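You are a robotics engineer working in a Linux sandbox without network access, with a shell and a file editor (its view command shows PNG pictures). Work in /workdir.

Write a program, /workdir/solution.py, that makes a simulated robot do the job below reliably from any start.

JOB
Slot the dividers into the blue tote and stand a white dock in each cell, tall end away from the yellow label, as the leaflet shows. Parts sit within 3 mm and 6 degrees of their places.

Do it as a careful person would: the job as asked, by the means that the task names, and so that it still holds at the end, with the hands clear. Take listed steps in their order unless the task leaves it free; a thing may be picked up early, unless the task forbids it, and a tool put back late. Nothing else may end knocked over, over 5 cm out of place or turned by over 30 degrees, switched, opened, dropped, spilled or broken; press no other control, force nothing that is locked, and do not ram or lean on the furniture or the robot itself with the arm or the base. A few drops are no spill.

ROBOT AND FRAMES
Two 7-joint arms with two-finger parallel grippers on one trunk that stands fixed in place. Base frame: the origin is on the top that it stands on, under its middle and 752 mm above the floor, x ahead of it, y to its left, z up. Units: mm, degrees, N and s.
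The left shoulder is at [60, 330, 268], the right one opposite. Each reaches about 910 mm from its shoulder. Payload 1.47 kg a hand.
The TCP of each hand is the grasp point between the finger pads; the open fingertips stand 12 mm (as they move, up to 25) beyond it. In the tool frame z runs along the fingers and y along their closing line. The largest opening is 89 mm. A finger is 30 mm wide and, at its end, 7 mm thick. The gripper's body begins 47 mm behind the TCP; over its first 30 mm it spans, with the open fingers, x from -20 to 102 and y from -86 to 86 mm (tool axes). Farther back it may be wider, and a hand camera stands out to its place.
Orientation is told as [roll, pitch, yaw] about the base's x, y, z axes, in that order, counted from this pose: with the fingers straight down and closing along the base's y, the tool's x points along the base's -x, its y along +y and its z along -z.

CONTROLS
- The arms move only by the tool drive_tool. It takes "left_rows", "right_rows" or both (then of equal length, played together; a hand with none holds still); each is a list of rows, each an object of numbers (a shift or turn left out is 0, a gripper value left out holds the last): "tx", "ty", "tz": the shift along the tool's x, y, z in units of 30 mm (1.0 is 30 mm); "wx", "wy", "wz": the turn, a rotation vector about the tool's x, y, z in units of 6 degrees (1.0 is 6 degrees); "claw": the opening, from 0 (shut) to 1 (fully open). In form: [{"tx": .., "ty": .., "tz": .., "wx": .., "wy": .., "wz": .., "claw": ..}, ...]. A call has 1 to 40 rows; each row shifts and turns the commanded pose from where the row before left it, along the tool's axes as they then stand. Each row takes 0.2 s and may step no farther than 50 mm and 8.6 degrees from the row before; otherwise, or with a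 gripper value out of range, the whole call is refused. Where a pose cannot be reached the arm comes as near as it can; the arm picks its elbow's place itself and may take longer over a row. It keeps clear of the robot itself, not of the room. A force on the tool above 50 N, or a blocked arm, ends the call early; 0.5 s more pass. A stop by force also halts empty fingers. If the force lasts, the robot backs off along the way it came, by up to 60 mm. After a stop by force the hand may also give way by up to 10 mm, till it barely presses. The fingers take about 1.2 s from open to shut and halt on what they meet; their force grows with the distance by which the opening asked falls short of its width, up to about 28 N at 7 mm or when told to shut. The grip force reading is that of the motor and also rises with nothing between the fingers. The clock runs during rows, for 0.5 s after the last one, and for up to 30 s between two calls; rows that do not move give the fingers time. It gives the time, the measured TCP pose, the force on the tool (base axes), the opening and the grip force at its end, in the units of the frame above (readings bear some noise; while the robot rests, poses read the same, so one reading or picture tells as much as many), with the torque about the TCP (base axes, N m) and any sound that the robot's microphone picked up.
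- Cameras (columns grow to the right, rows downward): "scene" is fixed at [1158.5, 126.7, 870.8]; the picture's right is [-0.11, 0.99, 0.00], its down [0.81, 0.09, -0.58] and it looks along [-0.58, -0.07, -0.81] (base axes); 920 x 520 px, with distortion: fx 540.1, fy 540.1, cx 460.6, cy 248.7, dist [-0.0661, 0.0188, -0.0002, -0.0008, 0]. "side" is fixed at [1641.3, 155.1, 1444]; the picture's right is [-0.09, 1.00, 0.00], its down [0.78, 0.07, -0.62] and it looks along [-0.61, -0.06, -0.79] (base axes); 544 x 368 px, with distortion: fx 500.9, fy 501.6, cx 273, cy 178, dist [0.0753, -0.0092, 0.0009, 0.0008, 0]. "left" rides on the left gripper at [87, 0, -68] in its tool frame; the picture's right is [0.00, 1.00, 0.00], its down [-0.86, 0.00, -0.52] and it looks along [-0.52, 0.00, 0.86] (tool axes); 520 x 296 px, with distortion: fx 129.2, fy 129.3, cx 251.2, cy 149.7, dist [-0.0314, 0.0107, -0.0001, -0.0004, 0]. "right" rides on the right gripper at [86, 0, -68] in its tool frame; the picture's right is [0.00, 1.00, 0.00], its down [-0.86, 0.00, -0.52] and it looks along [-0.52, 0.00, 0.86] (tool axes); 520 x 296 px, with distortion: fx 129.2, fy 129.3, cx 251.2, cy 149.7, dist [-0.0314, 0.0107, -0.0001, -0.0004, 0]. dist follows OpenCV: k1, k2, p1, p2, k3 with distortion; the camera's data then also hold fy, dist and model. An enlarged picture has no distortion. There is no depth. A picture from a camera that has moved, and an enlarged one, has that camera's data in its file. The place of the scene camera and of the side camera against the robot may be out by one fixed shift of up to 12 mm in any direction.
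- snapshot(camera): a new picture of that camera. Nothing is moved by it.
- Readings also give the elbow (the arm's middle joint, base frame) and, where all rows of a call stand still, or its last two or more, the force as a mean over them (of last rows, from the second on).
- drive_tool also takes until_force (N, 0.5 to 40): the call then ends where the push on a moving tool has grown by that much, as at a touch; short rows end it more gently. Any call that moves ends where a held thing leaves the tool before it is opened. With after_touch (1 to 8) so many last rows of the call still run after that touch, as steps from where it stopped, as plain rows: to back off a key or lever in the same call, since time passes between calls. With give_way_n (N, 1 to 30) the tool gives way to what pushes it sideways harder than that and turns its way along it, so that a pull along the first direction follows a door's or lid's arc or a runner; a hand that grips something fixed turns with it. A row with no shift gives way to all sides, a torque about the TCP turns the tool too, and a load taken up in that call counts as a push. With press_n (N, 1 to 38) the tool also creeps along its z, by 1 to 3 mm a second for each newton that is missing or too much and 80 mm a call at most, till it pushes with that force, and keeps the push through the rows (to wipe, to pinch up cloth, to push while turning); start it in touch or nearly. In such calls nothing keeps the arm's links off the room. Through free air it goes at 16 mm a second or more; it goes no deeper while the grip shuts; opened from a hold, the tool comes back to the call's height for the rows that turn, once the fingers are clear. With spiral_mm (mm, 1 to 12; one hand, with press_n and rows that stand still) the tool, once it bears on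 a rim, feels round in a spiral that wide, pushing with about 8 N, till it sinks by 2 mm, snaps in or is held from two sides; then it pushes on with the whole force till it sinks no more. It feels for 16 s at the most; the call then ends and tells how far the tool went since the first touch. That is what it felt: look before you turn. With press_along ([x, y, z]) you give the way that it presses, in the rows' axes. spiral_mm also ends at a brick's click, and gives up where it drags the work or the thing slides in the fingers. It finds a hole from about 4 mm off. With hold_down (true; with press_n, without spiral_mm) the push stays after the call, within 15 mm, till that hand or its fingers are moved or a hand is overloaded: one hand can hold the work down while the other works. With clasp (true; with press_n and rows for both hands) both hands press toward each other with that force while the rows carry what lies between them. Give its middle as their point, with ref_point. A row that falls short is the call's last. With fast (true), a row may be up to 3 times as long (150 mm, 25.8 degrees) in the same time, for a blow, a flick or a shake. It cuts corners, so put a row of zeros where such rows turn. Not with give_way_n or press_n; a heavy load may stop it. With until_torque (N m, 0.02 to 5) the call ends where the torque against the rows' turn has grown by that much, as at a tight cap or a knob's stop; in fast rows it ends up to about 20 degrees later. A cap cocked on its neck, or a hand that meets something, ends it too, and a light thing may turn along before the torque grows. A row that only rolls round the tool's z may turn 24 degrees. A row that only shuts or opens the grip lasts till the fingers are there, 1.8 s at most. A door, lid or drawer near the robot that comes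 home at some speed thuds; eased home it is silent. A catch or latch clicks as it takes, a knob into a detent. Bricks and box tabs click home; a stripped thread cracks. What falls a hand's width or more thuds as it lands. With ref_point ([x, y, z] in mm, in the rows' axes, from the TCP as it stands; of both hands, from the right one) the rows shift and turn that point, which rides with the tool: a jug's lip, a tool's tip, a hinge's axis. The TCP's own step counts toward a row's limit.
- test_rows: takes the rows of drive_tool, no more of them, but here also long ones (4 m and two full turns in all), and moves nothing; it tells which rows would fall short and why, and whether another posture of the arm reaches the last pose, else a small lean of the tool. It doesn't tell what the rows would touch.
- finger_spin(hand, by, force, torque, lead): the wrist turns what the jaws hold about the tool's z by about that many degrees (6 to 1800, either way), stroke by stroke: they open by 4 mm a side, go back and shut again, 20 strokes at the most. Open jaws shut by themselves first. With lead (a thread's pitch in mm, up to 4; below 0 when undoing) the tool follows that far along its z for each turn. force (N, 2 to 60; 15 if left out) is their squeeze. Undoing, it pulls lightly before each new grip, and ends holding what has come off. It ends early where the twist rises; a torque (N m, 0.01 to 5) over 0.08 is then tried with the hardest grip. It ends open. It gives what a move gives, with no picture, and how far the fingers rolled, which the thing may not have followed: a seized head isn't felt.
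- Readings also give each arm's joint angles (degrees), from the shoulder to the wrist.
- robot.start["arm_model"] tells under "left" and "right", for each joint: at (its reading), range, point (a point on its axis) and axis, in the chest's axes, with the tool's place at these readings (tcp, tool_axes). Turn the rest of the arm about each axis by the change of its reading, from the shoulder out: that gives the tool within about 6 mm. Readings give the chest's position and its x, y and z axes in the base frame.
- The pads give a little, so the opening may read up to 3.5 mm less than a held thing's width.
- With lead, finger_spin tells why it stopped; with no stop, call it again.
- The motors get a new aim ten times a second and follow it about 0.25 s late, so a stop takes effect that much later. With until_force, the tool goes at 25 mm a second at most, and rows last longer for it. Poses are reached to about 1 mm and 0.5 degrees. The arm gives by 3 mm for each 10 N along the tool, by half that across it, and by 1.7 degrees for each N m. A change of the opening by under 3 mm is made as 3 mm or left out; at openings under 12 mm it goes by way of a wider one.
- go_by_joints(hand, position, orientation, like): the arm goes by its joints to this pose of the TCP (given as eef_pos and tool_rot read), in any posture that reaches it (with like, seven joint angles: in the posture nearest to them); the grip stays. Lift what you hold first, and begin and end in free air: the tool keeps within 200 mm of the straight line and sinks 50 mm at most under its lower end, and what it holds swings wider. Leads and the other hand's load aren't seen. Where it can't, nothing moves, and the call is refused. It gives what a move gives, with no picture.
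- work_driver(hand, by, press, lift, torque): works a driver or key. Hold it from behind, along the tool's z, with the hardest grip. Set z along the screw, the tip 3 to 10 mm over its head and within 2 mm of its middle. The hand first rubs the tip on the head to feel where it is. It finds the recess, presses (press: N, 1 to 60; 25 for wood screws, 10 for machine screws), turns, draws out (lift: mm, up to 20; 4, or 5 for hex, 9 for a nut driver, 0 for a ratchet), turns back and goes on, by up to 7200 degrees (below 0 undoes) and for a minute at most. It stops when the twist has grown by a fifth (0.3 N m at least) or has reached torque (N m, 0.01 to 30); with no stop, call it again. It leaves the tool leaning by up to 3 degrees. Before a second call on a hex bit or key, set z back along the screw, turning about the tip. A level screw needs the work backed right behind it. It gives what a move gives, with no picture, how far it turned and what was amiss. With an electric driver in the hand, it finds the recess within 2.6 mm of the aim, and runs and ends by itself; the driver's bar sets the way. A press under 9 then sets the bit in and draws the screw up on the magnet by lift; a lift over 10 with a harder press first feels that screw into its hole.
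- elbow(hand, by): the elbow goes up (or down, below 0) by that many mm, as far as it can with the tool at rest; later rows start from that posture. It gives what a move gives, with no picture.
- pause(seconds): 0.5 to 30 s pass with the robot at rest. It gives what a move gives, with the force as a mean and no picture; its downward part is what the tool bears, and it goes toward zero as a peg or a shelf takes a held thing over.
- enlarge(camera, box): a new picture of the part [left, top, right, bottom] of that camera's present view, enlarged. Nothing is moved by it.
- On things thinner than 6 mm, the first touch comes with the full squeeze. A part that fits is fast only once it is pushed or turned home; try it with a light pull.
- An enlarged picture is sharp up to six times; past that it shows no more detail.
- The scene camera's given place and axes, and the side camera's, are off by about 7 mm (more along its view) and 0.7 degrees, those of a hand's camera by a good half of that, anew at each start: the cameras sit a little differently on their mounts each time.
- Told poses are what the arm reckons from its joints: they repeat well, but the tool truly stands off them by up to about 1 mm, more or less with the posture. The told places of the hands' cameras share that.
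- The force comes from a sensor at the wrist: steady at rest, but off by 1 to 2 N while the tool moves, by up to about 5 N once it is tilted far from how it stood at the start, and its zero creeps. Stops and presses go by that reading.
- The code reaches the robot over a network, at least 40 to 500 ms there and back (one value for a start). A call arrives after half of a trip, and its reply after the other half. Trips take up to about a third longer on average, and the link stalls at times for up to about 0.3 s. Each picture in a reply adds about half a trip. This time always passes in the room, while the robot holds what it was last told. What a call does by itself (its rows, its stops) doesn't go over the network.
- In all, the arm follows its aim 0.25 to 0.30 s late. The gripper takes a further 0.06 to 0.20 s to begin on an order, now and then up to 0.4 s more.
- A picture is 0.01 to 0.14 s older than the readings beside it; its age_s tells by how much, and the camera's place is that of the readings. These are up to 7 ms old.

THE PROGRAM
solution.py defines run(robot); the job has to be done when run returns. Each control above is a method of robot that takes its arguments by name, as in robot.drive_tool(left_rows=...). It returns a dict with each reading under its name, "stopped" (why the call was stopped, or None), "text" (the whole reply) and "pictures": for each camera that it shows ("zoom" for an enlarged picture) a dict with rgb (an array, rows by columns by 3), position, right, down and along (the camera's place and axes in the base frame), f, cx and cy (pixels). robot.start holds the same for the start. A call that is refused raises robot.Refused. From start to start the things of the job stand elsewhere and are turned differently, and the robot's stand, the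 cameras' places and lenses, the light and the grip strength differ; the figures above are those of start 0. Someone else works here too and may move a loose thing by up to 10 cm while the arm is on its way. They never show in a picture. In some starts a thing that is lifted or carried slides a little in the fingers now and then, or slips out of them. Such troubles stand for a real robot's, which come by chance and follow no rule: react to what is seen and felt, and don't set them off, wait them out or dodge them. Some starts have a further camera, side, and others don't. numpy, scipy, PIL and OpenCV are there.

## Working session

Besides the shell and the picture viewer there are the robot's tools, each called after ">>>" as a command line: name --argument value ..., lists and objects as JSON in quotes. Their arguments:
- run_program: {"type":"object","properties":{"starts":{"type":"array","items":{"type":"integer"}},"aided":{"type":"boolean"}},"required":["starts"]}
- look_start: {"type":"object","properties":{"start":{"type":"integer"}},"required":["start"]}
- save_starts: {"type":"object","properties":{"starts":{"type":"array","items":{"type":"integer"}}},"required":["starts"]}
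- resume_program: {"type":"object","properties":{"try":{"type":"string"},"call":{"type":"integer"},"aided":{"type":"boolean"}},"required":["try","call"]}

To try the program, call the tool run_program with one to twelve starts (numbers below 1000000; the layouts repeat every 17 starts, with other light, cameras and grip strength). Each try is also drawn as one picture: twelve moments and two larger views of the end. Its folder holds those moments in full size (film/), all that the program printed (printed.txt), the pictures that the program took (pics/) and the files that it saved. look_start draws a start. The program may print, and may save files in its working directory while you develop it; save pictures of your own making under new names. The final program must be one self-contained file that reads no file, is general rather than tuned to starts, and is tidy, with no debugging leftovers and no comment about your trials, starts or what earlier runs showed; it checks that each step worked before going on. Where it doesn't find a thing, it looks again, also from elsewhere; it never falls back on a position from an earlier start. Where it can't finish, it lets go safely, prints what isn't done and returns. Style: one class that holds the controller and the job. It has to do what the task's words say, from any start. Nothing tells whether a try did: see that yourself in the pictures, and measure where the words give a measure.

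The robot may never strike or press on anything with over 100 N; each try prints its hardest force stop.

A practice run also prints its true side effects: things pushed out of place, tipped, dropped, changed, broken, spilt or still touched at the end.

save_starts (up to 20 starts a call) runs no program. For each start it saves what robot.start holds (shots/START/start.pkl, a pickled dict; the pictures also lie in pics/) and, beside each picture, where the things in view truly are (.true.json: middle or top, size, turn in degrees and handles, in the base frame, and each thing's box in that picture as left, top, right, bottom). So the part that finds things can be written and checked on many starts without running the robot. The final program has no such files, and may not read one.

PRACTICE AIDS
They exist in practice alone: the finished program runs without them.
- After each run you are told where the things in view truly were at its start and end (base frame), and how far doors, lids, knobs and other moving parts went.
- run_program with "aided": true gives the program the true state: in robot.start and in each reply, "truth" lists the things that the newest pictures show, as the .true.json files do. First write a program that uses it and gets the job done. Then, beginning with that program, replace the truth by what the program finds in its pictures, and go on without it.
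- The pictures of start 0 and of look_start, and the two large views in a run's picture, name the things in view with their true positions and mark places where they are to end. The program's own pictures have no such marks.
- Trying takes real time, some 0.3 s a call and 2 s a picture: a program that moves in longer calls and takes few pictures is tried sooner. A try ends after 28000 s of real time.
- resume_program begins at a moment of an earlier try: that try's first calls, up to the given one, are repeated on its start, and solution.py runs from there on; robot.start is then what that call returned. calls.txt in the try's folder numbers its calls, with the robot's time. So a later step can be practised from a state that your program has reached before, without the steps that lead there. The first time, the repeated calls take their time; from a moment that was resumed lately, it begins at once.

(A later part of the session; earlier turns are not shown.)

```bash
cd /workdir && cat src/a_geom.py src/c_arm.py src/d_grasps.py
```

```text
"""Fills the blue tote with its dividers and docks, in the order of the leaflet.

Lengths are in mm and angles in degrees; a pose is a 4 x 4 matrix. The tote's frame has its origin on the
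mat under the tote's middle, y pointing away from the yellow label and z up.
"""
from contextlib import suppress
from itertools import chain, combinations, groupby, product
from types import SimpleNamespace

import cv2
import numpy as np
from scipy.ndimage import gaussian_filter1d, map_coordinates
from scipy.spatial.distance import cdist
from scipy.spatial.transform import Rotation

X, Y, Z = np.eye(3)


# ---------------------------------------------------------------- poses

def unit(vectors):
    return vectors / (np.linalg.norm(vectors, axis=-1, keepdims=True) + 1e-12)


def shift(offset):
    pose = np.eye(4)
    pose[:3, 3] = offset
    return pose


def turn(axis, degrees):
    pose = np.eye(4)
    pose[:3, :3] = cv2.Rodrigues(axis * np.radians(degrees))[0]
    return pose


def motion(steps):
    """The pose, or poses, for steps of [x, y, z, rotation vector]."""
    steps = np.asarray(steps, float)
    poses = np.tile(np.eye(4), steps.shape[:-1] + (1, 1))
    poses[..., :3, :3] = Rotation.from_rotvec(steps[..., 3:], degrees=True).as_matrix()
    poses[..., :3, 3] = steps[..., :3]
    return poses


def inverse(pose):
    return np.linalg.inv(pose)


def step_between(pose, other):
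    """The step, in the axes of pose, that leads to other."""
    relative = inverse(pose) @ other
    return np.r_[relative[:3, 3], Rotation.from_matrix(relative[:3, :3]).as_rotvec(degrees=True)]


def apart(pose, other):
    """The distance and the angle between two poses."""
    step = step_between(pose, other)
    return np.linalg.norm(step[:3]), np.linalg.norm(step[3:])


def placed(poses, points):
    return points @ np.swapaxes(poses[..., :3, :3], -1, -2) + poses[..., None, :3, 3]


def upward(direction):
    """The least turn that makes a direction point up."""
    axis = np.cross(direction, Z)
    return turn(unit(axis) if axis.any() else X, np.degrees(np.arccos(np.clip(direction[2], -1, 1))))


# ---------------------------------------------------------------- shapes

def box(x, y, z):
    return np.array(list(product(x, y, z)), float)


def face_planes(corners):
    """The planes [normal, offset] of a solid whose eight corners are ordered as box orders them."""
    planes = []
    for axis, side in product(range(3), range(2)):
        face = corners.reshape(2, 2, 2, 3).take(side, axis).reshape(4, 3)
        normal = unit(np.cross(face[3] - face[0], face[2] - face[1]))
        normal *= np.sign(normal @ (face.mean(0) - corners.mean(0)))
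        planes.append(np.r_[normal, -normal @ face.mean(0)])
    return np.array(planes)


def edge(start, end, spacing, normal, outward, other_normal=0 * Z, other_outward=0 * Z):
    """Samples of an edge: point, direction and, for both its faces, the normal and the way off that face."""
    start, end = np.array(start, float), np.array(end, float)
    points = np.linspace(start, end, max(2, round(np.linalg.norm(end - start) / spacing) + 1))
    return [[point, unit(end - start), normal, outward, other_normal, other_outward] for point in points]


def solid_edges(corners, spacing, trim):
    """Samples of the twelve edges of a solid, kept trim away from its rounded corners."""
    normals, samples = face_planes(corners)[:, :3], []
    for (first, second), i, j in product(combinations(range(3), 2), range(2), range(2)):
        start, end = corners.reshape(2, 2, 2, 3).take(j, second).take(i, first)
        inset = unit(end - start) * min(trim, 0.4 * np.linalg.norm(end - start))
        a, b = normals[2 * first + i], normals[2 * second + j]
        samples += edge(start + inset, end - inset, spacing, a, unit(b - a * (a @ b)), b, unit(a - b * (a @ b)))
    return samples


def shape(name, colour, corners, edges):
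    return SimpleNamespace(name=name, colour=colour, corners=corners, planes=face_planes(corners),
                           edges=np.array(edges))


def dock_shape():
    """A tapered block about its middle, with a pocket in its sloping top at the tall end, +y."""
    corners = np.array([[side * x, y, z] for side in (-1, 1) for x, y, z in
                        ((22, -33, -23.5), (15.7, -29.8, 13.3), (22, 33, -23.5), (15.7, 29.7, 23))])
    rounded = np.clip(corners, (-21.8, -32.4, -22.5), (21.8, 32.4, 23))
    edges = [sample for sample in solid_edges(rounded, 4, 5) if abs(sample[1][2]) < 0.5]
    for sample in edges:
        sample[4] = sample[4] * (sample[4][2] > 0)  # The underside is as dark as the mat, so it never counts as seen.
    for x, y, z in corners[1::2]:
        side, end = np.sign(x) * X, np.sign(y) * Y
        edges += edge(20.3 * side + 31.5 * end - 18 * Z, [x, y, z - 3] - side - end, 8,
                      side + 0.15 * Z, end, end + 0.1 * Z, side)
    edges += edge((-5.9, 5.5, 18.3), (-5.9, 20, 21), 1.3, Z, X) + edge((10, 5.5, 18.3), (10, 20, 21), 1.3, Z, -X)
    edges += edge((-3.5, 2.5, 17.8), (7.5, 2.5, 17.8), 1.3, Z, Y) + edge((-3.5, 23, 21.6), (7.5, 23, 21.6), 1.3, Z, -Y)
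    return shape("dock", "white", corners, edges)


def divider_shape(name, length, notches, notch_side):
    """A strip about its middle, x along it and z toward the edge that ends on top."""
    corners = box((-length / 2, length / 2), (-1.2, 1.2), (-17, 17))
    edges = solid_edges(corners, 5, 3)
    for x, side, face in product(notches, (-1, 1), (-1, 1)):
        foot = (x + 1.8 * side) * X + 1.2 * face * Y
        edges += edge(foot + 2 * notch_side * Z, foot + 14 * notch_side * Z, 3, face * Y, -side * X)
    return shape(name, "tan", corners, edges)


def tote_shape():
    """The tote, known by its rim and its foot."""
    edges = []
    for out, along, half in ((X, Y, 105.1), (-X, Y, 105.1), (Y, X, 112.3), (-Y, X, 112.3)):
        edges += edge(half * out + RIM * Z - 94 * along, half * out + RIM * Z + 94 * along, 6, Z, out)
        edges += edge(half * out - 80 * along, half * out + 80 * along, 6, out - 0.15 * Z, out - Z)
    return shape("tote", "blue", box((-105.1, 105.1), (-112.3, 112.3), (0, RIM)), edges)


def station_shape():
    """The tote together with the outline of its mat, which is less blue than the table."""
    edges = np.array([sample for sample in solid_edges(MAT, 8, 10) if abs(sample[1][2]) < 0.5])
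    edges[:, [3, 5]] *= -1
    return shape("station", "blue", MAT, np.vstack([TOTE.edges, edges]))


def leaflet_shape():
    """The leaning board about the middle of its foot."""
    corners = placed(LEAFLET_LEAN, box((-209, 209), (0, 3), (3.5, 306.5)))
    return shape("leaflet", "white", corners, solid_edges(corners, 12, 5))


def fingers_shape():
    """The wide open fingers in the tool's frame, by the edges that the hand's camera sees."""
    edges = []
    for side in (-1, 1):
        edges += edge((-10, 44.45 * side, 11), (10, 44.45 * side, 11), 2, -side * Y, Z)
        edges += edge((-14.4, 44.45 * side, 5), (-14.4, 44.45 * side, -24), 2, -side * Y, -X)
        edges += edge((14, 47.5 * side, 12.1), (14, 50 * side, 12.1), 0.5, X, Z)
        edges += edge((15, 52.2 * side, 7), (15, 52.2 * side, -1), 1, X, side * Y)
    return shape("fingers", "black", box((-15, 15), (-52, 52), (-30, 12)), edges)


NO_SOLIDS, NO_BALLS = np.zeros((0, 6, 4)), np.zeros((0, 4))
RIM, FLOOR, TABLE = 39.4, 4.0, -9.0
COLUMN, ROW = 51.4, 73.4
MAT = box((-359, 359), (-141.5, 157.2), (TABLE, 0))
LEAFLET_LEAN = turn(X, -29.7)
DOCK, TOTE, LEAFLET, FINGERS = dock_shape(), tote_shape(), leaflet_shape(), fingers_shape()
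STATION = station_shape()
LONG = divider_shape("long divider", 216.6, (-ROW / 2, ROW / 2), 1)
CROSS = divider_shape("cross divider", 202.0, (-COLUMN, 0, COLUMN), -1)
KINDS = (LONG, CROSS, DOCK)
FLIPS = [turn(Y, roll) @ turn(Z, yaw) for roll, yaw in product(range(0, 360, 90), (0, 180))]
LEAFLET_STAND = box((-150, 150), (90, 200), (0, 150))
SHELF = box((-2000, -585), (-2000, -285), (-800, 2000))
RACKS = ((-240, 64), (-240, 102), (-240, 140), (240, 64), (240, 102))
LEVELS = [box((-2000, 2000), (-2000, 2000), (-60, TABLE)), MAT, box((-105, 105), (-112, 112), (TABLE, FLOOR))]
GROUND = LEVELS + [box((x + end - 7.5, x + end + 7.5), (y - 6.5, y + 6.5), (0, 11))
                   for x, y in RACKS for end in (-75, 75)]
GROUND += [box((101.6 * side, 105.1 * side), (-112.3, 112.3), (0, RIM)) for side in (-1, 1)]
GROUND += [box((-105.1, 105.1), (108.9 * side, 112.3 * side), (0, RIM)) for side in (-1, 1)]
PLACES = [(LONG, shift([column * COLUMN, 0, FLOOR + 17]) @ turn(Z, 90)) for column in (1, 0, -1)]
PLACES += [(CROSS, shift([0, row * ROW, FLOOR + 17])) for row in (0.5, -0.5)]
PLACES += [(DOCK, shift([column * COLUMN, row * ROW, FLOOR + 23.5]))
           for row, column in product((1, 0, -1), (-1.5, -0.5, 0.5, 1.5))]
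# Where a part is put to be taken anew. A flat cross divider would tip if its notches lay over the long ones.
SPOTS = {kind.name: np.array([shift([x, y, RIM + 1.2]) @ turn(Z, yaw) @ turn(X, roll)
                              for x, y, yaw, roll in product(xs, (-60, 0), (0, 180), (90, -90))])
         for kind, xs in ((LONG, [0]), (CROSS, [-8, 8]))}
SPOTS[DOCK.name] = np.array([shift([x, y, 23.5]) @ turn(Z, yaw) for x, y, yaw in
                             product((-320, -245, -170, 170, 245, 320), (-95, -50, -5, 90), range(0, 360, 90))])


def clearances(balls, solids):
    """The gap between each ball [x, y, z, radius] and each solid, given by its six planes."""
    heights = np.einsum("bi,spi->bsp", balls[:, :3], solids[..., :3]) + solids[..., 3]
    return np.linalg.norm(np.maximum(heights, 0), axis=2) + np.minimum(heights.max(2), 0) - balls[:, 3:]


def balls_at(points, radius):
    return np.c_[points, np.full(len(points), radius)]


def has_room(dock_pose, solids):
    """Whether a dock could be there, give or take a few mm."""
    return clearances(balls_at(placed(dock_pose, 0.8 * DOCK.edges[:, 0]), 0), solids).min() > 0


# ---------------------------------------------------------------- the arms

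FINGERS_DOWN = np.diag([-1.0, 1.0, -1.0, 1.0])
WIDEST = 88.9
SHOULDER_HOUSING = np.vstack([box((-40, 40), (55, 100), (-20, 35)), box((-40, 40), (-25, 15, 55, 100), (80, 120))])


def arm_model(start, hand):
    model, chest = start["arm_model"][hand], np.array(start["chest position"])
    tool = shift(chest + model["tcp"])
    tool[:3, :3] = Rotation.from_matrix(np.transpose(model["tool_axes"])).as_matrix()
    return SimpleNamespace(at=np.array(model["at"]), limits=np.array(model["range"]), points=chest + model["point"],
                           axes=unit(np.array(model["axis"])), tool=tool, sign=1 if hand == "right" else -1)


def skeleton(arm, joints):
    """The tool's pose, and a point on each joint's axis with that axis."""
    moves = [np.eye(4)]
    for point, axis, angle in zip(arm.points, arm.axes, joints - arm.at):
        swing = turn(axis, angle)
        swing[:3, 3] = point - swing[:3, :3] @ point
        moves.append(moves[-1] @ swing)
    moves = np.array(moves[1:])
    return (moves[-1] @ arm.tool, np.einsum("jab,jb->ja", moves[:, :3, :3], arm.points) + moves[:, :3, 3],
            np.einsum("jab,jb->ja", moves[:, :3, :3], arm.axes))


def solve(arm, pose, joints, free=np.ones(7)):
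    """The joint angles that reach a pose with the least motion of the free joints, or None."""
    for _ in range(40):
        tool, points, axes = skeleton(arm, joints)
        error = np.r_[(pose[:3, 3] - tool[:3, 3]) / 300, cv2.Rodrigues(pose[:3, :3] @ tool[:3, :3].T)[0].ravel()]
        if error @ error < 1e-7:
            inside = (joints > arm.limits[:, 0] + 2) & (joints < arm.limits[:, 1] - 2)
            return joints if inside.all() else None
        rates = np.vstack([np.cross(axes, tool[:3, 3] - points).T / 300, axes.T]) * free
        change = rates.T @ np.linalg.solve(rates @ rates.T + 1e-4 * np.eye(6), error)
        joints = joints + np.degrees(change) * min(1, 0.3 / np.abs(change).max())
    return None


def posture(arm, pose, swivel=0):
    """Joint angles for a pose with the elbow up and the upper arm rolled by swivel, or None."""
    reach = pose[:3, 3] - 247 * pose[:3, 2] - arm.points[0]
    bearing = np.degrees(np.arctan2(reach[1], reach[0]))
    roll = np.degrees(np.arctan2(reach @ pose[:3, 1], reach @ pose[:3, 0]))
    guess = np.array([arm.sign * (bearing - swivel / 2), 20, arm.sign * swivel, 100, 0, 60, -arm.sign * roll])
    return solve(arm, pose, guess, np.array([1, 1, 0, 1, 1, 1, 1]))


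def near_singular(postures):
    """Whether the wrist is nearly straight in one of some neighbouring postures, or a joint swings far between them."""
    return np.abs(postures)[:, 5].min() < 10 or np.ptp(postures, axis=0).max() > 40


def fingertip(opening):
    """How far the fingertips stand beyond the TCP."""
    return np.sqrt(55 ** 2 - (opening / 2 - 9) ** 2) - 30


def beads(start, end, radius, count):
    return balls_at(np.linspace(start, end, count), radius)


def hand_balls(opening):
    """The gripper and its camera as balls [x, y, z, radius] in the tool's frame."""
    pad, tip = opening / 2, fingertip(opening)
    half = np.vstack([
        beads((-12, pad + 3.5, tip - 3), (12, pad + 3.5, tip - 3), 3.5, 5),
        beads((-12, pad + 3.5, tip - 10), (12, pad + 3.5, tip - 10), 3.5, 5),
        beads((-9, pad + 7, tip - 20), (9, pad + 7, tip - 20), 7, 3),
        beads((-9, pad + 8, tip - 32), (9, pad + 8, tip - 32), 8, 3),
        beads((0, pad + 15, tip - 48), (0, pad + 26, tip - 62), 15, 2),
        beads((0, pad + 26, tip - 62), (0, 35, -90), 16, 3),
        beads((87, 14, -80), (50, 14, -100), 22, 2)])
    return np.vstack([half, half * [1, -1, 1, 1], beads((0, 0, -100), (0, 0, -245), 50, 4), [[-35, 0, -95, 32]]])


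def moved_balls(pose, balls):
    return np.c_[placed(pose, balls[:, :3]), balls[:, 3]]


def arm_balls(arm, joints, tool_balls):
    """The upper arm, and the rest of the arm with what is given in the tool's frame, as two sets of balls."""
    tool, (shoulder, _, upper, elbow, wrist, _, _), axes = skeleton(arm, joints)
    _, inward, along, elbow_in, forearm, wrist_in, _ = arm.sign * axes
    housing = shoulder + SHOULDER_HOUSING @ [np.cross(inward, along), inward, along]
    return (np.vstack([balls_at(housing, 33), beads(shoulder + 150 * along, upper - 20 * along, 52, 5)]),
            np.vstack([beads(elbow, elbow - 75 * elbow_in, 60, 3), beads(wrist - 300 * forearm, wrist, 55, 8),
                       beads(wrist - 90 * forearm - 45 * wrist_in, wrist - 55 * wrist_in, 50, 3),
                       moved_balls(tool, tool_balls)]))


# ---------------------------------------------------------------- grasps

def grasp(cost, tips, along, closing, width, spare, press=0, draw=0):
    """A way to hold a thing, in its frame: where the fingertips are, how they point and how they close.

    The jaws come down opened by spare more than its width, go on by press to touch what it lies on,
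    and draw back by draw when nearly shut.
    """
    tool = shift(tips - fingertip(width) * along)
    tool[:3, :3] = np.c_[np.cross(closing, along), closing, along]
    return SimpleNamespace(cost=cost, start=tool, held=tool, width=width, opening=width + spare, press=press, draw=draw)


def seating_grasps(kind, pose):
    """The grasps with which a thing can be put into its place, leaving room for the fingers there."""
    grasps = []
    if kind is DOCK:
        for side, lean, spare, height in product((1, -1), (0, 15, -15, 30, -30), (24, 12), (10.5, 14)):
            tips = (2 * height - 19) * Y + (height + 15 * abs(np.sin(np.radians(lean)))) * Z
            cost = abs(lean) / 4 - spare / 12 + 3 * (height - 10.5)
            grasps.append(grasp(cost, tips, -turn(X, lean)[:3, 2], side * X, 35, spare))
        return grasps
    offsets = (12, 62, -62) if kind is LONG else (COLUMN / 2, -COLUMN / 2, 1.5 * COLUMN, -1.5 * COLUMN)
    for side, (rank, offset) in product((1, -1), enumerate(offsets)):
        grasps += [grasp(10 * rank - spare / 10, Z - side * offset * X, -Z, side * Y, 2.4, spare) for spare in (20, 12)]
        if abs(pose[2, 1]) > 0.99:
            # Slanting jaws reach round a divider that lies flat, and it turns between them as they shut.
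            scoop = grasp(10 * rank + 20, -14 * Z - side * offset * X, -Z, side * Y, 2.4, 38, draw=15)
            scoop.start = turn(X, -45 * np.sign(pose[2, 1])) @ scoop.held @ shift(3 * Z)
            grasps.append(scoop)
    return grasps


def leaflet_grasps():
    """The grasps on the leaflet's top edge."""
    _, back, up = LEAFLET_LEAN[:3, :3].T
    return [grasp(abs(offset) / 10, offset * X + 283 * up + 1.5 * back, -up, side * back, 3, 50)
            for offset, side in product((0, 50, -50, 100, -100), (1, -1))]


def moving_grasps(kind, pose):
    """Further grasps, which serve only to bring a thing to where it can be taken properly."""
    grasps = []
    if kind is DOCK:
        for (closing, width), side, lean, depth, spare in product(((X, 39), (Y, 61), (Z, 44)), (1, -1),
                                                                  range(0, 360, 15), (4, -6, -12), (26, 16)):
            along = -turn(closing, lean)[:3, :3] @ np.roll(closing, 1)
            cost = 12 * (1 + along @ pose[2, :3]) - depth / 2 + width / 12 - spare / 2
            grasps.append(grasp(cost, 4 * pose[2, :3] + depth * along - 2 * Z, along, side * closing, width, spare))
        return grasps
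    down = -unit(pose[2, :3] * [0, 1, 1])
    through, edgewise = np.copysign(1, down[1]) * Y, np.copysign(1, down[2]) * Z
    drop, span = np.abs(down[1:]) @ [[1.2, 34], [17, 2.4]]
    for side, offset in product((1, -1), range(-80, 81, 10)):
        cost, middle = abs(offset) / 15, offset * X
        grasps += [grasp(cost - depth / 2 - spare / 8, middle + depth * through, through, side * Z, 34, spare)
                   for depth, spare in product((9, 5), (18, 10))]
        grasps.append(grasp(3 * cost + 6, middle - 3 * edgewise, edgewise, side * Y, 2.4, 14))
        if span > 28:
            grasps.append(grasp(cost, middle + drop * down, down, side * np.cross(X, down), span, 12, press=2))
    return grasps
```

```bash
cd /workdir && cat src/e_job.py
```

```text
# ---------------------------------------------------------------- the controller and the job

HANDS = ("left", "right")
HOVER, AMPLE_ROOM, MARGIN = 68, 8, 14
# The fingers don't fit into a cell, so a dock is let go just above the floor; it lands a little toward its tall end.
DOCK_RELEASE, DOCK_SKID = 5, 1.4
SEEN, PLAIN, SURE = 0.35, 0.43, 0.6


def lowest(kind, pose):
    return placed(pose, kind.corners)[:, 2].min()


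def solid(kind, pose):
    return kind.planes @ inverse(pose)


def twins(kind, pose):
    """The poses in which a thing looks just as it does in this one."""
    return [pose] if kind is DOCK else [pose, pose @ turn(Z, 180)]


def lookalikes(kind, pose):
    """The poses that are easily taken for this one."""
    return [pose, pose @ turn(Z if kind is DOCK else X, 180)]


def resting(kind, face):
    """The poses in which a part lies with one face on the mat."""
    plane, yaws = kind.planes[face], range(0, 360, 6) if kind is DOCK else range(0, 180, 2)
    return np.array([shift(-plane[3] * Z) @ turn(Z, yaw) @ upward(-plane[:3]) for yaw in yaws])


def runs_along(divider_pose, solids):
    """Whether a divider would run along a part that is known already."""
    spine = balls_at(placed(divider_pose, box((-45, 45), (0,), (0,))), 10)
    return (clearances(spine, solids[len(GROUND):]) < 0).all(0).any()


def guesses(kind, frame, views, solids):
    """Batches of poses that a part may have round a frame: first upright, then fallen in ever less usual ways."""
    def matches(poses, count):
        return [pose for view in views[:2] for pose in match(kind, frame @ poses, view, 220, count)]

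    if kind is DOCK:
        yield [pose @ flip for pose in matches(resting(kind, 4), 8) for flip in FLIPS[:2]]
        lying = [pose for face in range(6) for pose in matches(resting(kind, face), 12)]
        yield sift([pose for pose in lying if has_room(pose, solids)], views, solids)
        yield sift(rummage(frame, views, solids), views, solids)
    else:
        yield matches(resting(kind, 4), 8)
        rolled = np.array([shift(25 * Z) @ turn(Z, yaw) @ turn(X, roll)
                           for yaw, roll in product(range(0, 180, 2), range(0, 180, 20))])
        for view in views[:2]:
            fresh = [pose for pose in match(kind, frame @ rolled, view, 220, 30) if not runs_along(pose, solids)]
            yield [pose for guess in fresh[:7]
                   for pose in lookalikes(kind, sound(kind, guess, view.pose[:3, 3], views, solids))]


def corner_gap(kind, pose, other):
    return np.linalg.norm(placed(pose, kind.corners) - placed(other, kind.corners), axis=1).max()


def settled(kind, pose):
    """A pose in the tote's frame, laid flat if it is about so on one level; or else None."""
    plane = kind.planes[np.argmin(kind.planes[:, :3] @ pose[2, :3])]
    flat = upward(-pose[:3, :3] @ plane[:3]) @ pose
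    flat[:3, 3] = pose[:3, 3]
    feet = placed(flat, 0.9 * kind.corners[np.abs(kind.corners @ plane[:3] + plane[3]) < 1])[:, :2]
    levels = {max(top[-1, 2] for top in LEVELS if (top[0, :2] < foot).all() and (foot < top[-1, :2]).all())
              for foot in feet}
    flat[2, 3] = max(levels) - plane[3]
    return flat if (len(levels) == 1 or kind is not DOCK) and corner_gap(kind, flat, pose) < 6 else None


def level_spread(pose, reach, angle):
    """The spread, in a thing's own axes, of its shifts and turns on a level."""
    up = np.abs(pose[2, :3])
    return np.r_[0.1 + reach * (1 - up), 0.05 + angle * up ** 2]


def fills(thing, place):
    """Whether a thing sits in a place. A divider's ends hide in the slots, so it is seen less well lengthwise."""
    limits = [2.35, 2.35, 6, 6, 6, 4.5] if place.kind is DOCK else [8, 2.4, 4, 8, 2, 1.2]
    return thing.kind is place.kind and any(
        np.linalg.norm((step_between(place.pose, pose) / limits).reshape(2, 3), axis=1).max() < 1
        for pose in twins(thing.kind, thing.pose))


def points_down(tool):
    return tool[2, 2] < -0.45


def suitable(thing, poses, has_way_on):
    """The first twenty of some poses from which there would be a way on for a thing."""
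    origin, found = thing.pose, []
    for thing.pose in poses:
        if len(found) < 20 and has_way_on():
            found.append(thing.pose)
    thing.pose = origin
    return found


def release_opening(width):
    return max(width + 7, 14)


def slide_spread(grip):
    """How far a held thing may be off: little along the jaws' closing line, and more where it can slide."""
    closing = np.abs(grip[:3, 1])
    return np.r_[3 - 2 * closing, 0.7 + 1.3 * closing]


class TotePacker:
    """Sees, plans and moves. A step that fails raises RuntimeError, and the job goes on from a fresh look."""

    def __init__(self, robot):
        self.robot = robot
        self.readings = dict(robot.start)
        self.arms = {hand: arm_model(robot.start, hand) for hand in HANDS}
        self.mounts = {camera: np.zeros(6) for camera in robot.start["pictures"]}
        self.lenses = {camera: make_view(picture, camera, np.zeros(6), NO_BALLS)
                       for camera, picture in robot.start["pictures"].items()}
        self.on_tool = {hand: inverse(self.tool(hand)) @ self.lenses[hand].told for hand in HANDS}
        self.fixed_cameras = [camera for camera in self.lenses if camera not in HANDS]
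        self.trunk = np.vstack([beads(0 * Z, 900 * Z, 45, 19)] +
                               [beads(arm.points[0] - 260 * Z, arm.points[0], 58, 7)
                                for arm in self.arms.values()])
        self.goals = {hand: self.tool(hand) for hand in HANDS}
        self.calibrations, self.rests = dict.fromkeys(HANDS, 0.0), {}
        self.tote, self.leaflet, self.leaflet_home, self.ground = None, None, None, NO_SOLIDS
        self.places, self.things, self.tried_grips = [], [], []
        self.load = None

    # -------- readings and plain moves

    def call(self, control, **arguments):
        reply = getattr(self.robot, control)(**arguments)
        self.readings.update(reply)
        return reply

    def tool(self, hand):
        pose = shift(self.readings[hand + "_eef_pos"])
        pose[:3, :3] = Rotation.from_euler("xyz", self.readings[hand + "_tool_rot"], degrees=True).as_matrix()
        return pose @ FINGERS_DOWN

    def aim(self, hand):
        """The commanded pose, from which rows count: the tool stands a little off it, unless it was stopped."""
        step = step_between(self.tool(hand), self.goals[hand])
        return self.tool(hand) @ motion(0.7 * step * (np.abs(step).max() < 1.5))

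    def joints(self, hand):
        return np.array(self.readings[hand + "_joint angles"])

    def opening(self, hand):
        return float(np.clip(self.readings[hand + "_opening"], 0, WIDEST))

    def set_jaws(self, hand, opening):
        self.call("drive_tool", **{hand + "_rows": [{"claw": min(float(opening) / WIDEST, 1.0)}, {}]})

    def glide(self, hand, goal, pace=5, force=15):
        """Moves the tool in a straight line, by pace mm a row, and tells whether it met less than that force."""
        step = step_between(self.aim(hand), goal)
        self.goals[hand] = goal
        count = int(min(39, max(np.linalg.norm(step[:3]) / pace, np.linalg.norm(step[3:]) / 6))) + 1
        rows = []
        for index in range(count):
            row = np.r_[step[:3] @ motion(step * index / count)[:3, :3] / 30, step[3:] / 6] / count
            rows.append(dict(zip(("tx", "ty", "tz", "wx", "wy", "wz"), row.tolist())))
        return not self.call("drive_tool", until_force=force, **{hand + "_rows": rows})["stopped"]

    # -------- keeping clear

    def solids(self, *without):
        """All that stands on the table, but for the leaflet and the things named."""
        things = [thing for thing in self.things if not any(thing is other for other in without)]
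        return np.vstack([self.ground] + [solid(thing.kind, thing.pose)[None] for thing in things])

    def body(self, postures):
        """The trunk, and the arms in the postures given for their hands, as balls."""
        arms = (arm_balls(self.arms[hand], joints, hand_balls(self.opening(hand))) for hand, joints in postures.items())
        return np.vstack([self.trunk, *chain(*arms)])

    def furniture(self):
        return np.array([solid(LEAFLET, self.leaflet), face_planes(placed(self.leaflet, LEAFLET_STAND)),
                         face_planes(placed(self.tote, SHELF))])

    def room(self, hand, postures, tool_balls, solids, margin=6):
        """The least clearance over some postures; beyond margin, that from furniture and robot counts a third."""
        other, furniture, least = HANDS[hand == "left"], self.furniture(), AMPLE_ROOM
        rest = self.body({other: self.rests[other]})
        for joints in postures:
            upper, lower = arm_balls(self.arms[hand], joints, tool_balls)
            wide = min((cdist(lower[:, :3], rest[:, :3]) - lower[:, 3:] - rest[:, 3]).min(),
                       clearances(np.vstack([upper, lower]), furniture).min())
            least = min(least, (wide - margin) / 3, clearances(lower, solids).min(initial=least) + 2, joints[1] + 55)
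        return least

    def can_glide(self, hand, goal):
        joints = solve(self.arms[hand], goal, self.joints(hand))
        return joints is not None and self.room(hand, [joints], hand_balls(self.opening(hand)), NO_SOLIDS) > -1

    def route(self, hand, goal):
        """Postures that lead to the goal, drawn up toward the rest posture as far as the way needs it."""
        start, balls, solids = self.joints(hand), hand_balls(self.opening(hand)), self.solids()
        if self.load:
            thing = self.load.thing
            outer = balls_at(thing.kind.edges[::3, 0], 0)
            balls, solids = np.vstack([balls, moved_balls(inverse(self.load.grip), outer)]), self.solids(thing)
        at_ends, best = self.room(hand, [start, goal], balls, solids), None
        pulls = [[0] + 5 * [share] + [0] for share in (0, 0.08, 0.2, 0.5, 1)] + [[1] + 5 * [0.2] + [0]]
        for shares in sorted(product(pulls, repeat=2), key=np.sum):
            stops = [start]
            for end, share in zip((start, goal, goal), shares + (0,)):
                stop = end + (self.rests[hand] - end) * share
                count = int(np.ceil(np.abs((stop - stops[-1]) * [1, 1, 1, 1, 1, 1, 0.3]).max() / 60))
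                stops += list(np.linspace(stops[-1], stop, count + 1)[1:])
            room = self.room(hand, chain(*(np.linspace(a, b, 16) for a, b in zip(stops, stops[1:]))), balls, solids)
            if best is None or room > best.room + 0.3:
                best = SimpleNamespace(room=room, stops=stops[1:])
            if best.room > at_ends - 0.7:
                break
        if best.room < min(at_ends - 0.7, -1):
            raise RuntimeError(f"the {hand} arm has no free way")
        return best.stops

    def swing(self, hand, joints, halvings=2):
        """Moves an arm by its joints; a way that the robot refuses is tried in halves."""
        pose = skeleton(self.arms[hand], joints)[0]
        angles = Rotation.from_matrix((pose @ FINGERS_DOWN)[:3, :3]).as_euler("xyz", degrees=True)
        try:
            self.call("go_by_joints", hand=hand, position=pose[:3, 3].tolist(), orientation=angles.tolist(),
                      like=joints.tolist())
        except self.robot.Refused:
            if not halvings:
                raise
            for stop in ((self.joints(hand) + joints) / 2, joints):
                self.swing(hand, stop, halvings - 1)
        self.goals[hand] = pose
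        self.check_load()
        if max(apart(self.tool(hand), pose)) > 6:
            raise RuntimeError(f"the {hand} arm fell short of its goal")

    def travel(self, hand, goal):
        """Takes an arm through free air to a posture."""
        for joints in self.route(hand, goal):
            self.swing(hand, joints)

    def park(self, hand):
        if np.abs(self.joints(hand) - self.rests[hand]).max() > 15:
            self.travel(hand, self.rests[hand])

    def reach(self, hand, goal):
        """Takes an arm to a posture, once the other one is out of its way."""
        self.park(HANDS[hand == "left"])
        self.travel(hand, goal)

    # -------- seeing

    def view(self, camera, points=None):
        """A new picture; given points, it is enlarged as far as it still shows them."""
        if points is None:
            picture = self.call("snapshot", camera=camera)["pictures"][camera]
        else:
            lens = self.lenses[camera]
            told = self.tool(camera) @ self.on_tool[camera] if camera in HANDS else lens.told
            lens.pose = told @ motion(self.mounts[camera])
            size = np.array(lens.rgb.shape[1::-1])
            pixels = np.clip(project(lens, points), 0, size)
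            half = size / 2 * np.clip(((np.ptp(pixels, axis=0) + 24) / size).max(), 1 / 6, 0.9)
            middle = np.clip((pixels.min(0) + pixels.max(0)) / 2, half, size - half)
            part = np.r_[middle - half, middle + half].astype(int).tolist()
            picture = self.call("enlarge", camera=camera, box=part)["pictures"]["zoom"]
        return make_view(picture, camera, self.mounts[camera], self.body({hand: self.joints(hand) for hand in HANDS}))

    def anchor(self, view, kind, pose, spread):
        """Corrects a view's pose by a shape whose pose is known, and tells how plainly it shows that shape."""
        solids = self.solids()
        found = (locate if spread[0] > 2 else search)(kind, pose, 1.5 * np.array(spread), [view], solids)
        found = polish(kind, found, spread, [view], solids, pose)
        plainness = score(kind, found, [view], solids)
        if plainness > SEEN:
            view.pose = pose @ inverse(found) @ view.pose
        return plainness

    def calibrate_hand(self, hand):
        """Finds from the open fingers how the hand's camera sits on its mount, unless that is well known."""
        if self.calibrations[hand] < 0.72:
            view = self.view(hand, placed(self.tool(hand), FINGERS.corners))
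            plainness = self.anchor(view, FINGERS, self.tool(hand), [3, 3, 3, 0.25, 0.25, 0.25])
            if plainness > self.calibrations[hand]:
                self.calibrations[hand], self.mounts[hand] = plainness, step_between(view.told, view.pose)

    def calibrate_fixed(self, camera):
        """Finds from the tote and its mat how a fixed camera stands."""
        view = self.view(camera, placed(self.tote, MAT))
        self.anchor(view, STATION, self.tote, [14, 14, 14, 0.5, 0.5, 0.5])
        self.mounts[camera] = step_between(view.told, view.pose)

    def go_look(self, point, distance, heading):
        """Brings a hand's camera over a point, looking about that way, and gives that hand."""
        ways = sorted((3 * abs(lean) + abs(yaw) + back + np.linalg.norm(self.arms[hand].points[0] - point) / 2,
                       hand, lean, yaw, back) for hand, lean, yaw, back in
                      product(HANDS, (0, 20, -20, 40, -40), range(-180, 180, 30), (0, 80)))
        best = None
        for cost, hand, lean, yaw, back in ways:
            if best and best.cost < cost:
                break
            aim = shift(point) @ turn(Z, heading + yaw) @ turn(Y, lean) @ FINGERS_DOWN
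            joints = posture(self.arms[hand], aim @ shift([-10, 0, -distance - back]))
            room = 0 if joints is None else self.room(hand, [joints], hand_balls(WIDEST), self.solids(), MARGIN)
            cost += 3 * (AMPLE_ROOM - room) ** 2
            if room > 0 and (best is None or cost < best.cost):
                best = SimpleNamespace(cost=cost, hand=hand, joints=joints)
        if best is None:
            raise RuntimeError("no camera can be brought to where it is needed")
        self.reach(best.hand, best.joints)
        self.set_jaws(best.hand, WIDEST)
        self.calibrate_hand(best.hand)
        return best.hand

    def heading(self):
        return np.degrees(np.arctan2(self.tote[1, 0], self.tote[0, 0]))

    def find_tote(self, view):
        """Looks for the tote and its label in a wide view, and tells whether they show."""
        turns = np.array([shift([500, 0, 4]) @ turn(Z, yaw) for yaw in range(0, 180, 3)])
        labels = np.vstack([box(range(-30, 31, 5), [-113], range(10, 31, 5)),
                            box(range(-30, 31, 5), range(-140, -119, 5), [0])])
        for pose in match(TOTE, turns, view, 600, 2):
            pose = search(TOTE, pose, [3, 3, 0, 0, 0, 1.5], [view], NO_SOLIDS)
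            sides = np.array([pose @ turn(Z, yaw) for yaw in range(0, 360, 90)])
            yellow = np.sort(sample(channel(view, "yellow"), project(view, placed(sides, labels))))[:, -20:].mean(1)
            if yellow.max() > 20:
                self.tote = sides[yellow.argmax()]
                return True
        return False

    def measure_tote(self):
        """Measures the tote with a hand's camera from opposite sides, so that the camera's errors cancel."""
        views = []
        for heading in (-90, 90, -90):
            hand = self.go_look(self.tote[:3, 3], 150, self.heading() + heading)
            views = views[-1:] + [self.view(hand, placed(self.tote, 1.25 * TOTE.corners))]
            self.tote = locate(TOTE, self.tote, [20, 20, 7, 0, 0, 1], views, NO_SOLIDS)
        self.tote = polish(TOTE, self.tote, [3, 3, 3, 0, 0, 1], views, NO_SOLIDS)
        if score(TOTE, self.tote, views, NO_SOLIDS) < SEEN:
            raise RuntimeError("the tote does not show from close by")

    def find_leaflet(self, views):
        """Finds the board behind the tote in the first view, and measures it in all of them."""
        steps = motion(list(product(range(-30, 30, 6), range(-40, 41, 5), [0], [0], [0], range(-12, 13))))
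        poses = []
        for x in range(-240, 241, 60):
            middle = self.tote @ shift([x, 205, TABLE])
            fits = agreement(LEAFLET, middle @ steps, outlines(LEAFLET, middle, views[:1], NO_SOLIDS), 3)
            poses.append(search(LEAFLET, middle @ steps[fits.argmax()], [3, 3, 2, 0.3, 0.3, 0.7], views[:1], NO_SOLIDS))
        pose = max(poses, key=lambda pose: score(LEAFLET, pose, views[:1], NO_SOLIDS))
        if score(LEAFLET, pose, views[:1], NO_SOLIDS) < SEEN:
            raise RuntimeError("the leaflet was not found")
        pose = self.tote @ motion(step_between(self.tote, pose) * [1, 1, 0, 0, 0, 1]) @ shift(TABLE * Z)
        pose = search(LEAFLET, pose, [3, 3, 0, 0, 0, 0.7], views, NO_SOLIDS)
        self.leaflet = polish(LEAFLET, pose, [3, 3, 0, 0, 0, 1], views, NO_SOLIDS)

    def find_workplace(self):
        """Finds the tote and the leaflet, clears the view and calibrates the cameras."""
        for hand in HANDS:
            self.glide(hand, shift(max(0, 340 - self.tool(hand)[2, 3]) * Z) @ self.tool(hand))
        view = next(filter(self.find_tote, map(self.view, self.fixed_cameras + list(HANDS))), None)
        if view is None:
            raise RuntimeError("the tote was not found")
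        self.find_leaflet([view])
        for hand, arm in self.arms.items():
            x, y, _ = self.tote[:3, 3] - arm.points[0]
            toward = shift(arm.points[0]) @ turn(Z, np.degrees(np.arctan2(y, x)))
            self.rests[hand] = posture(arm, toward @ shift([230, 0, 250]) @ turn(Z, 90 * arm.sign) @ FINGERS_DOWN)
        self.measure_tote()
        for hand in HANDS:
            self.park(hand)
            self.calibrate_hand(hand)
        for camera in self.fixed_cameras:
            self.calibrate_fixed(camera)
        self.find_leaflet([self.view(camera) for camera in self.lenses])
        self.leaflet_home = self.leaflet
        self.ground = np.array([face_planes(corners) for corners in GROUND]) @ inverse(self.tote)
        self.places = [SimpleNamespace(kind=kind, pose=self.tote @ pose) for kind, pose in PLACES]
```

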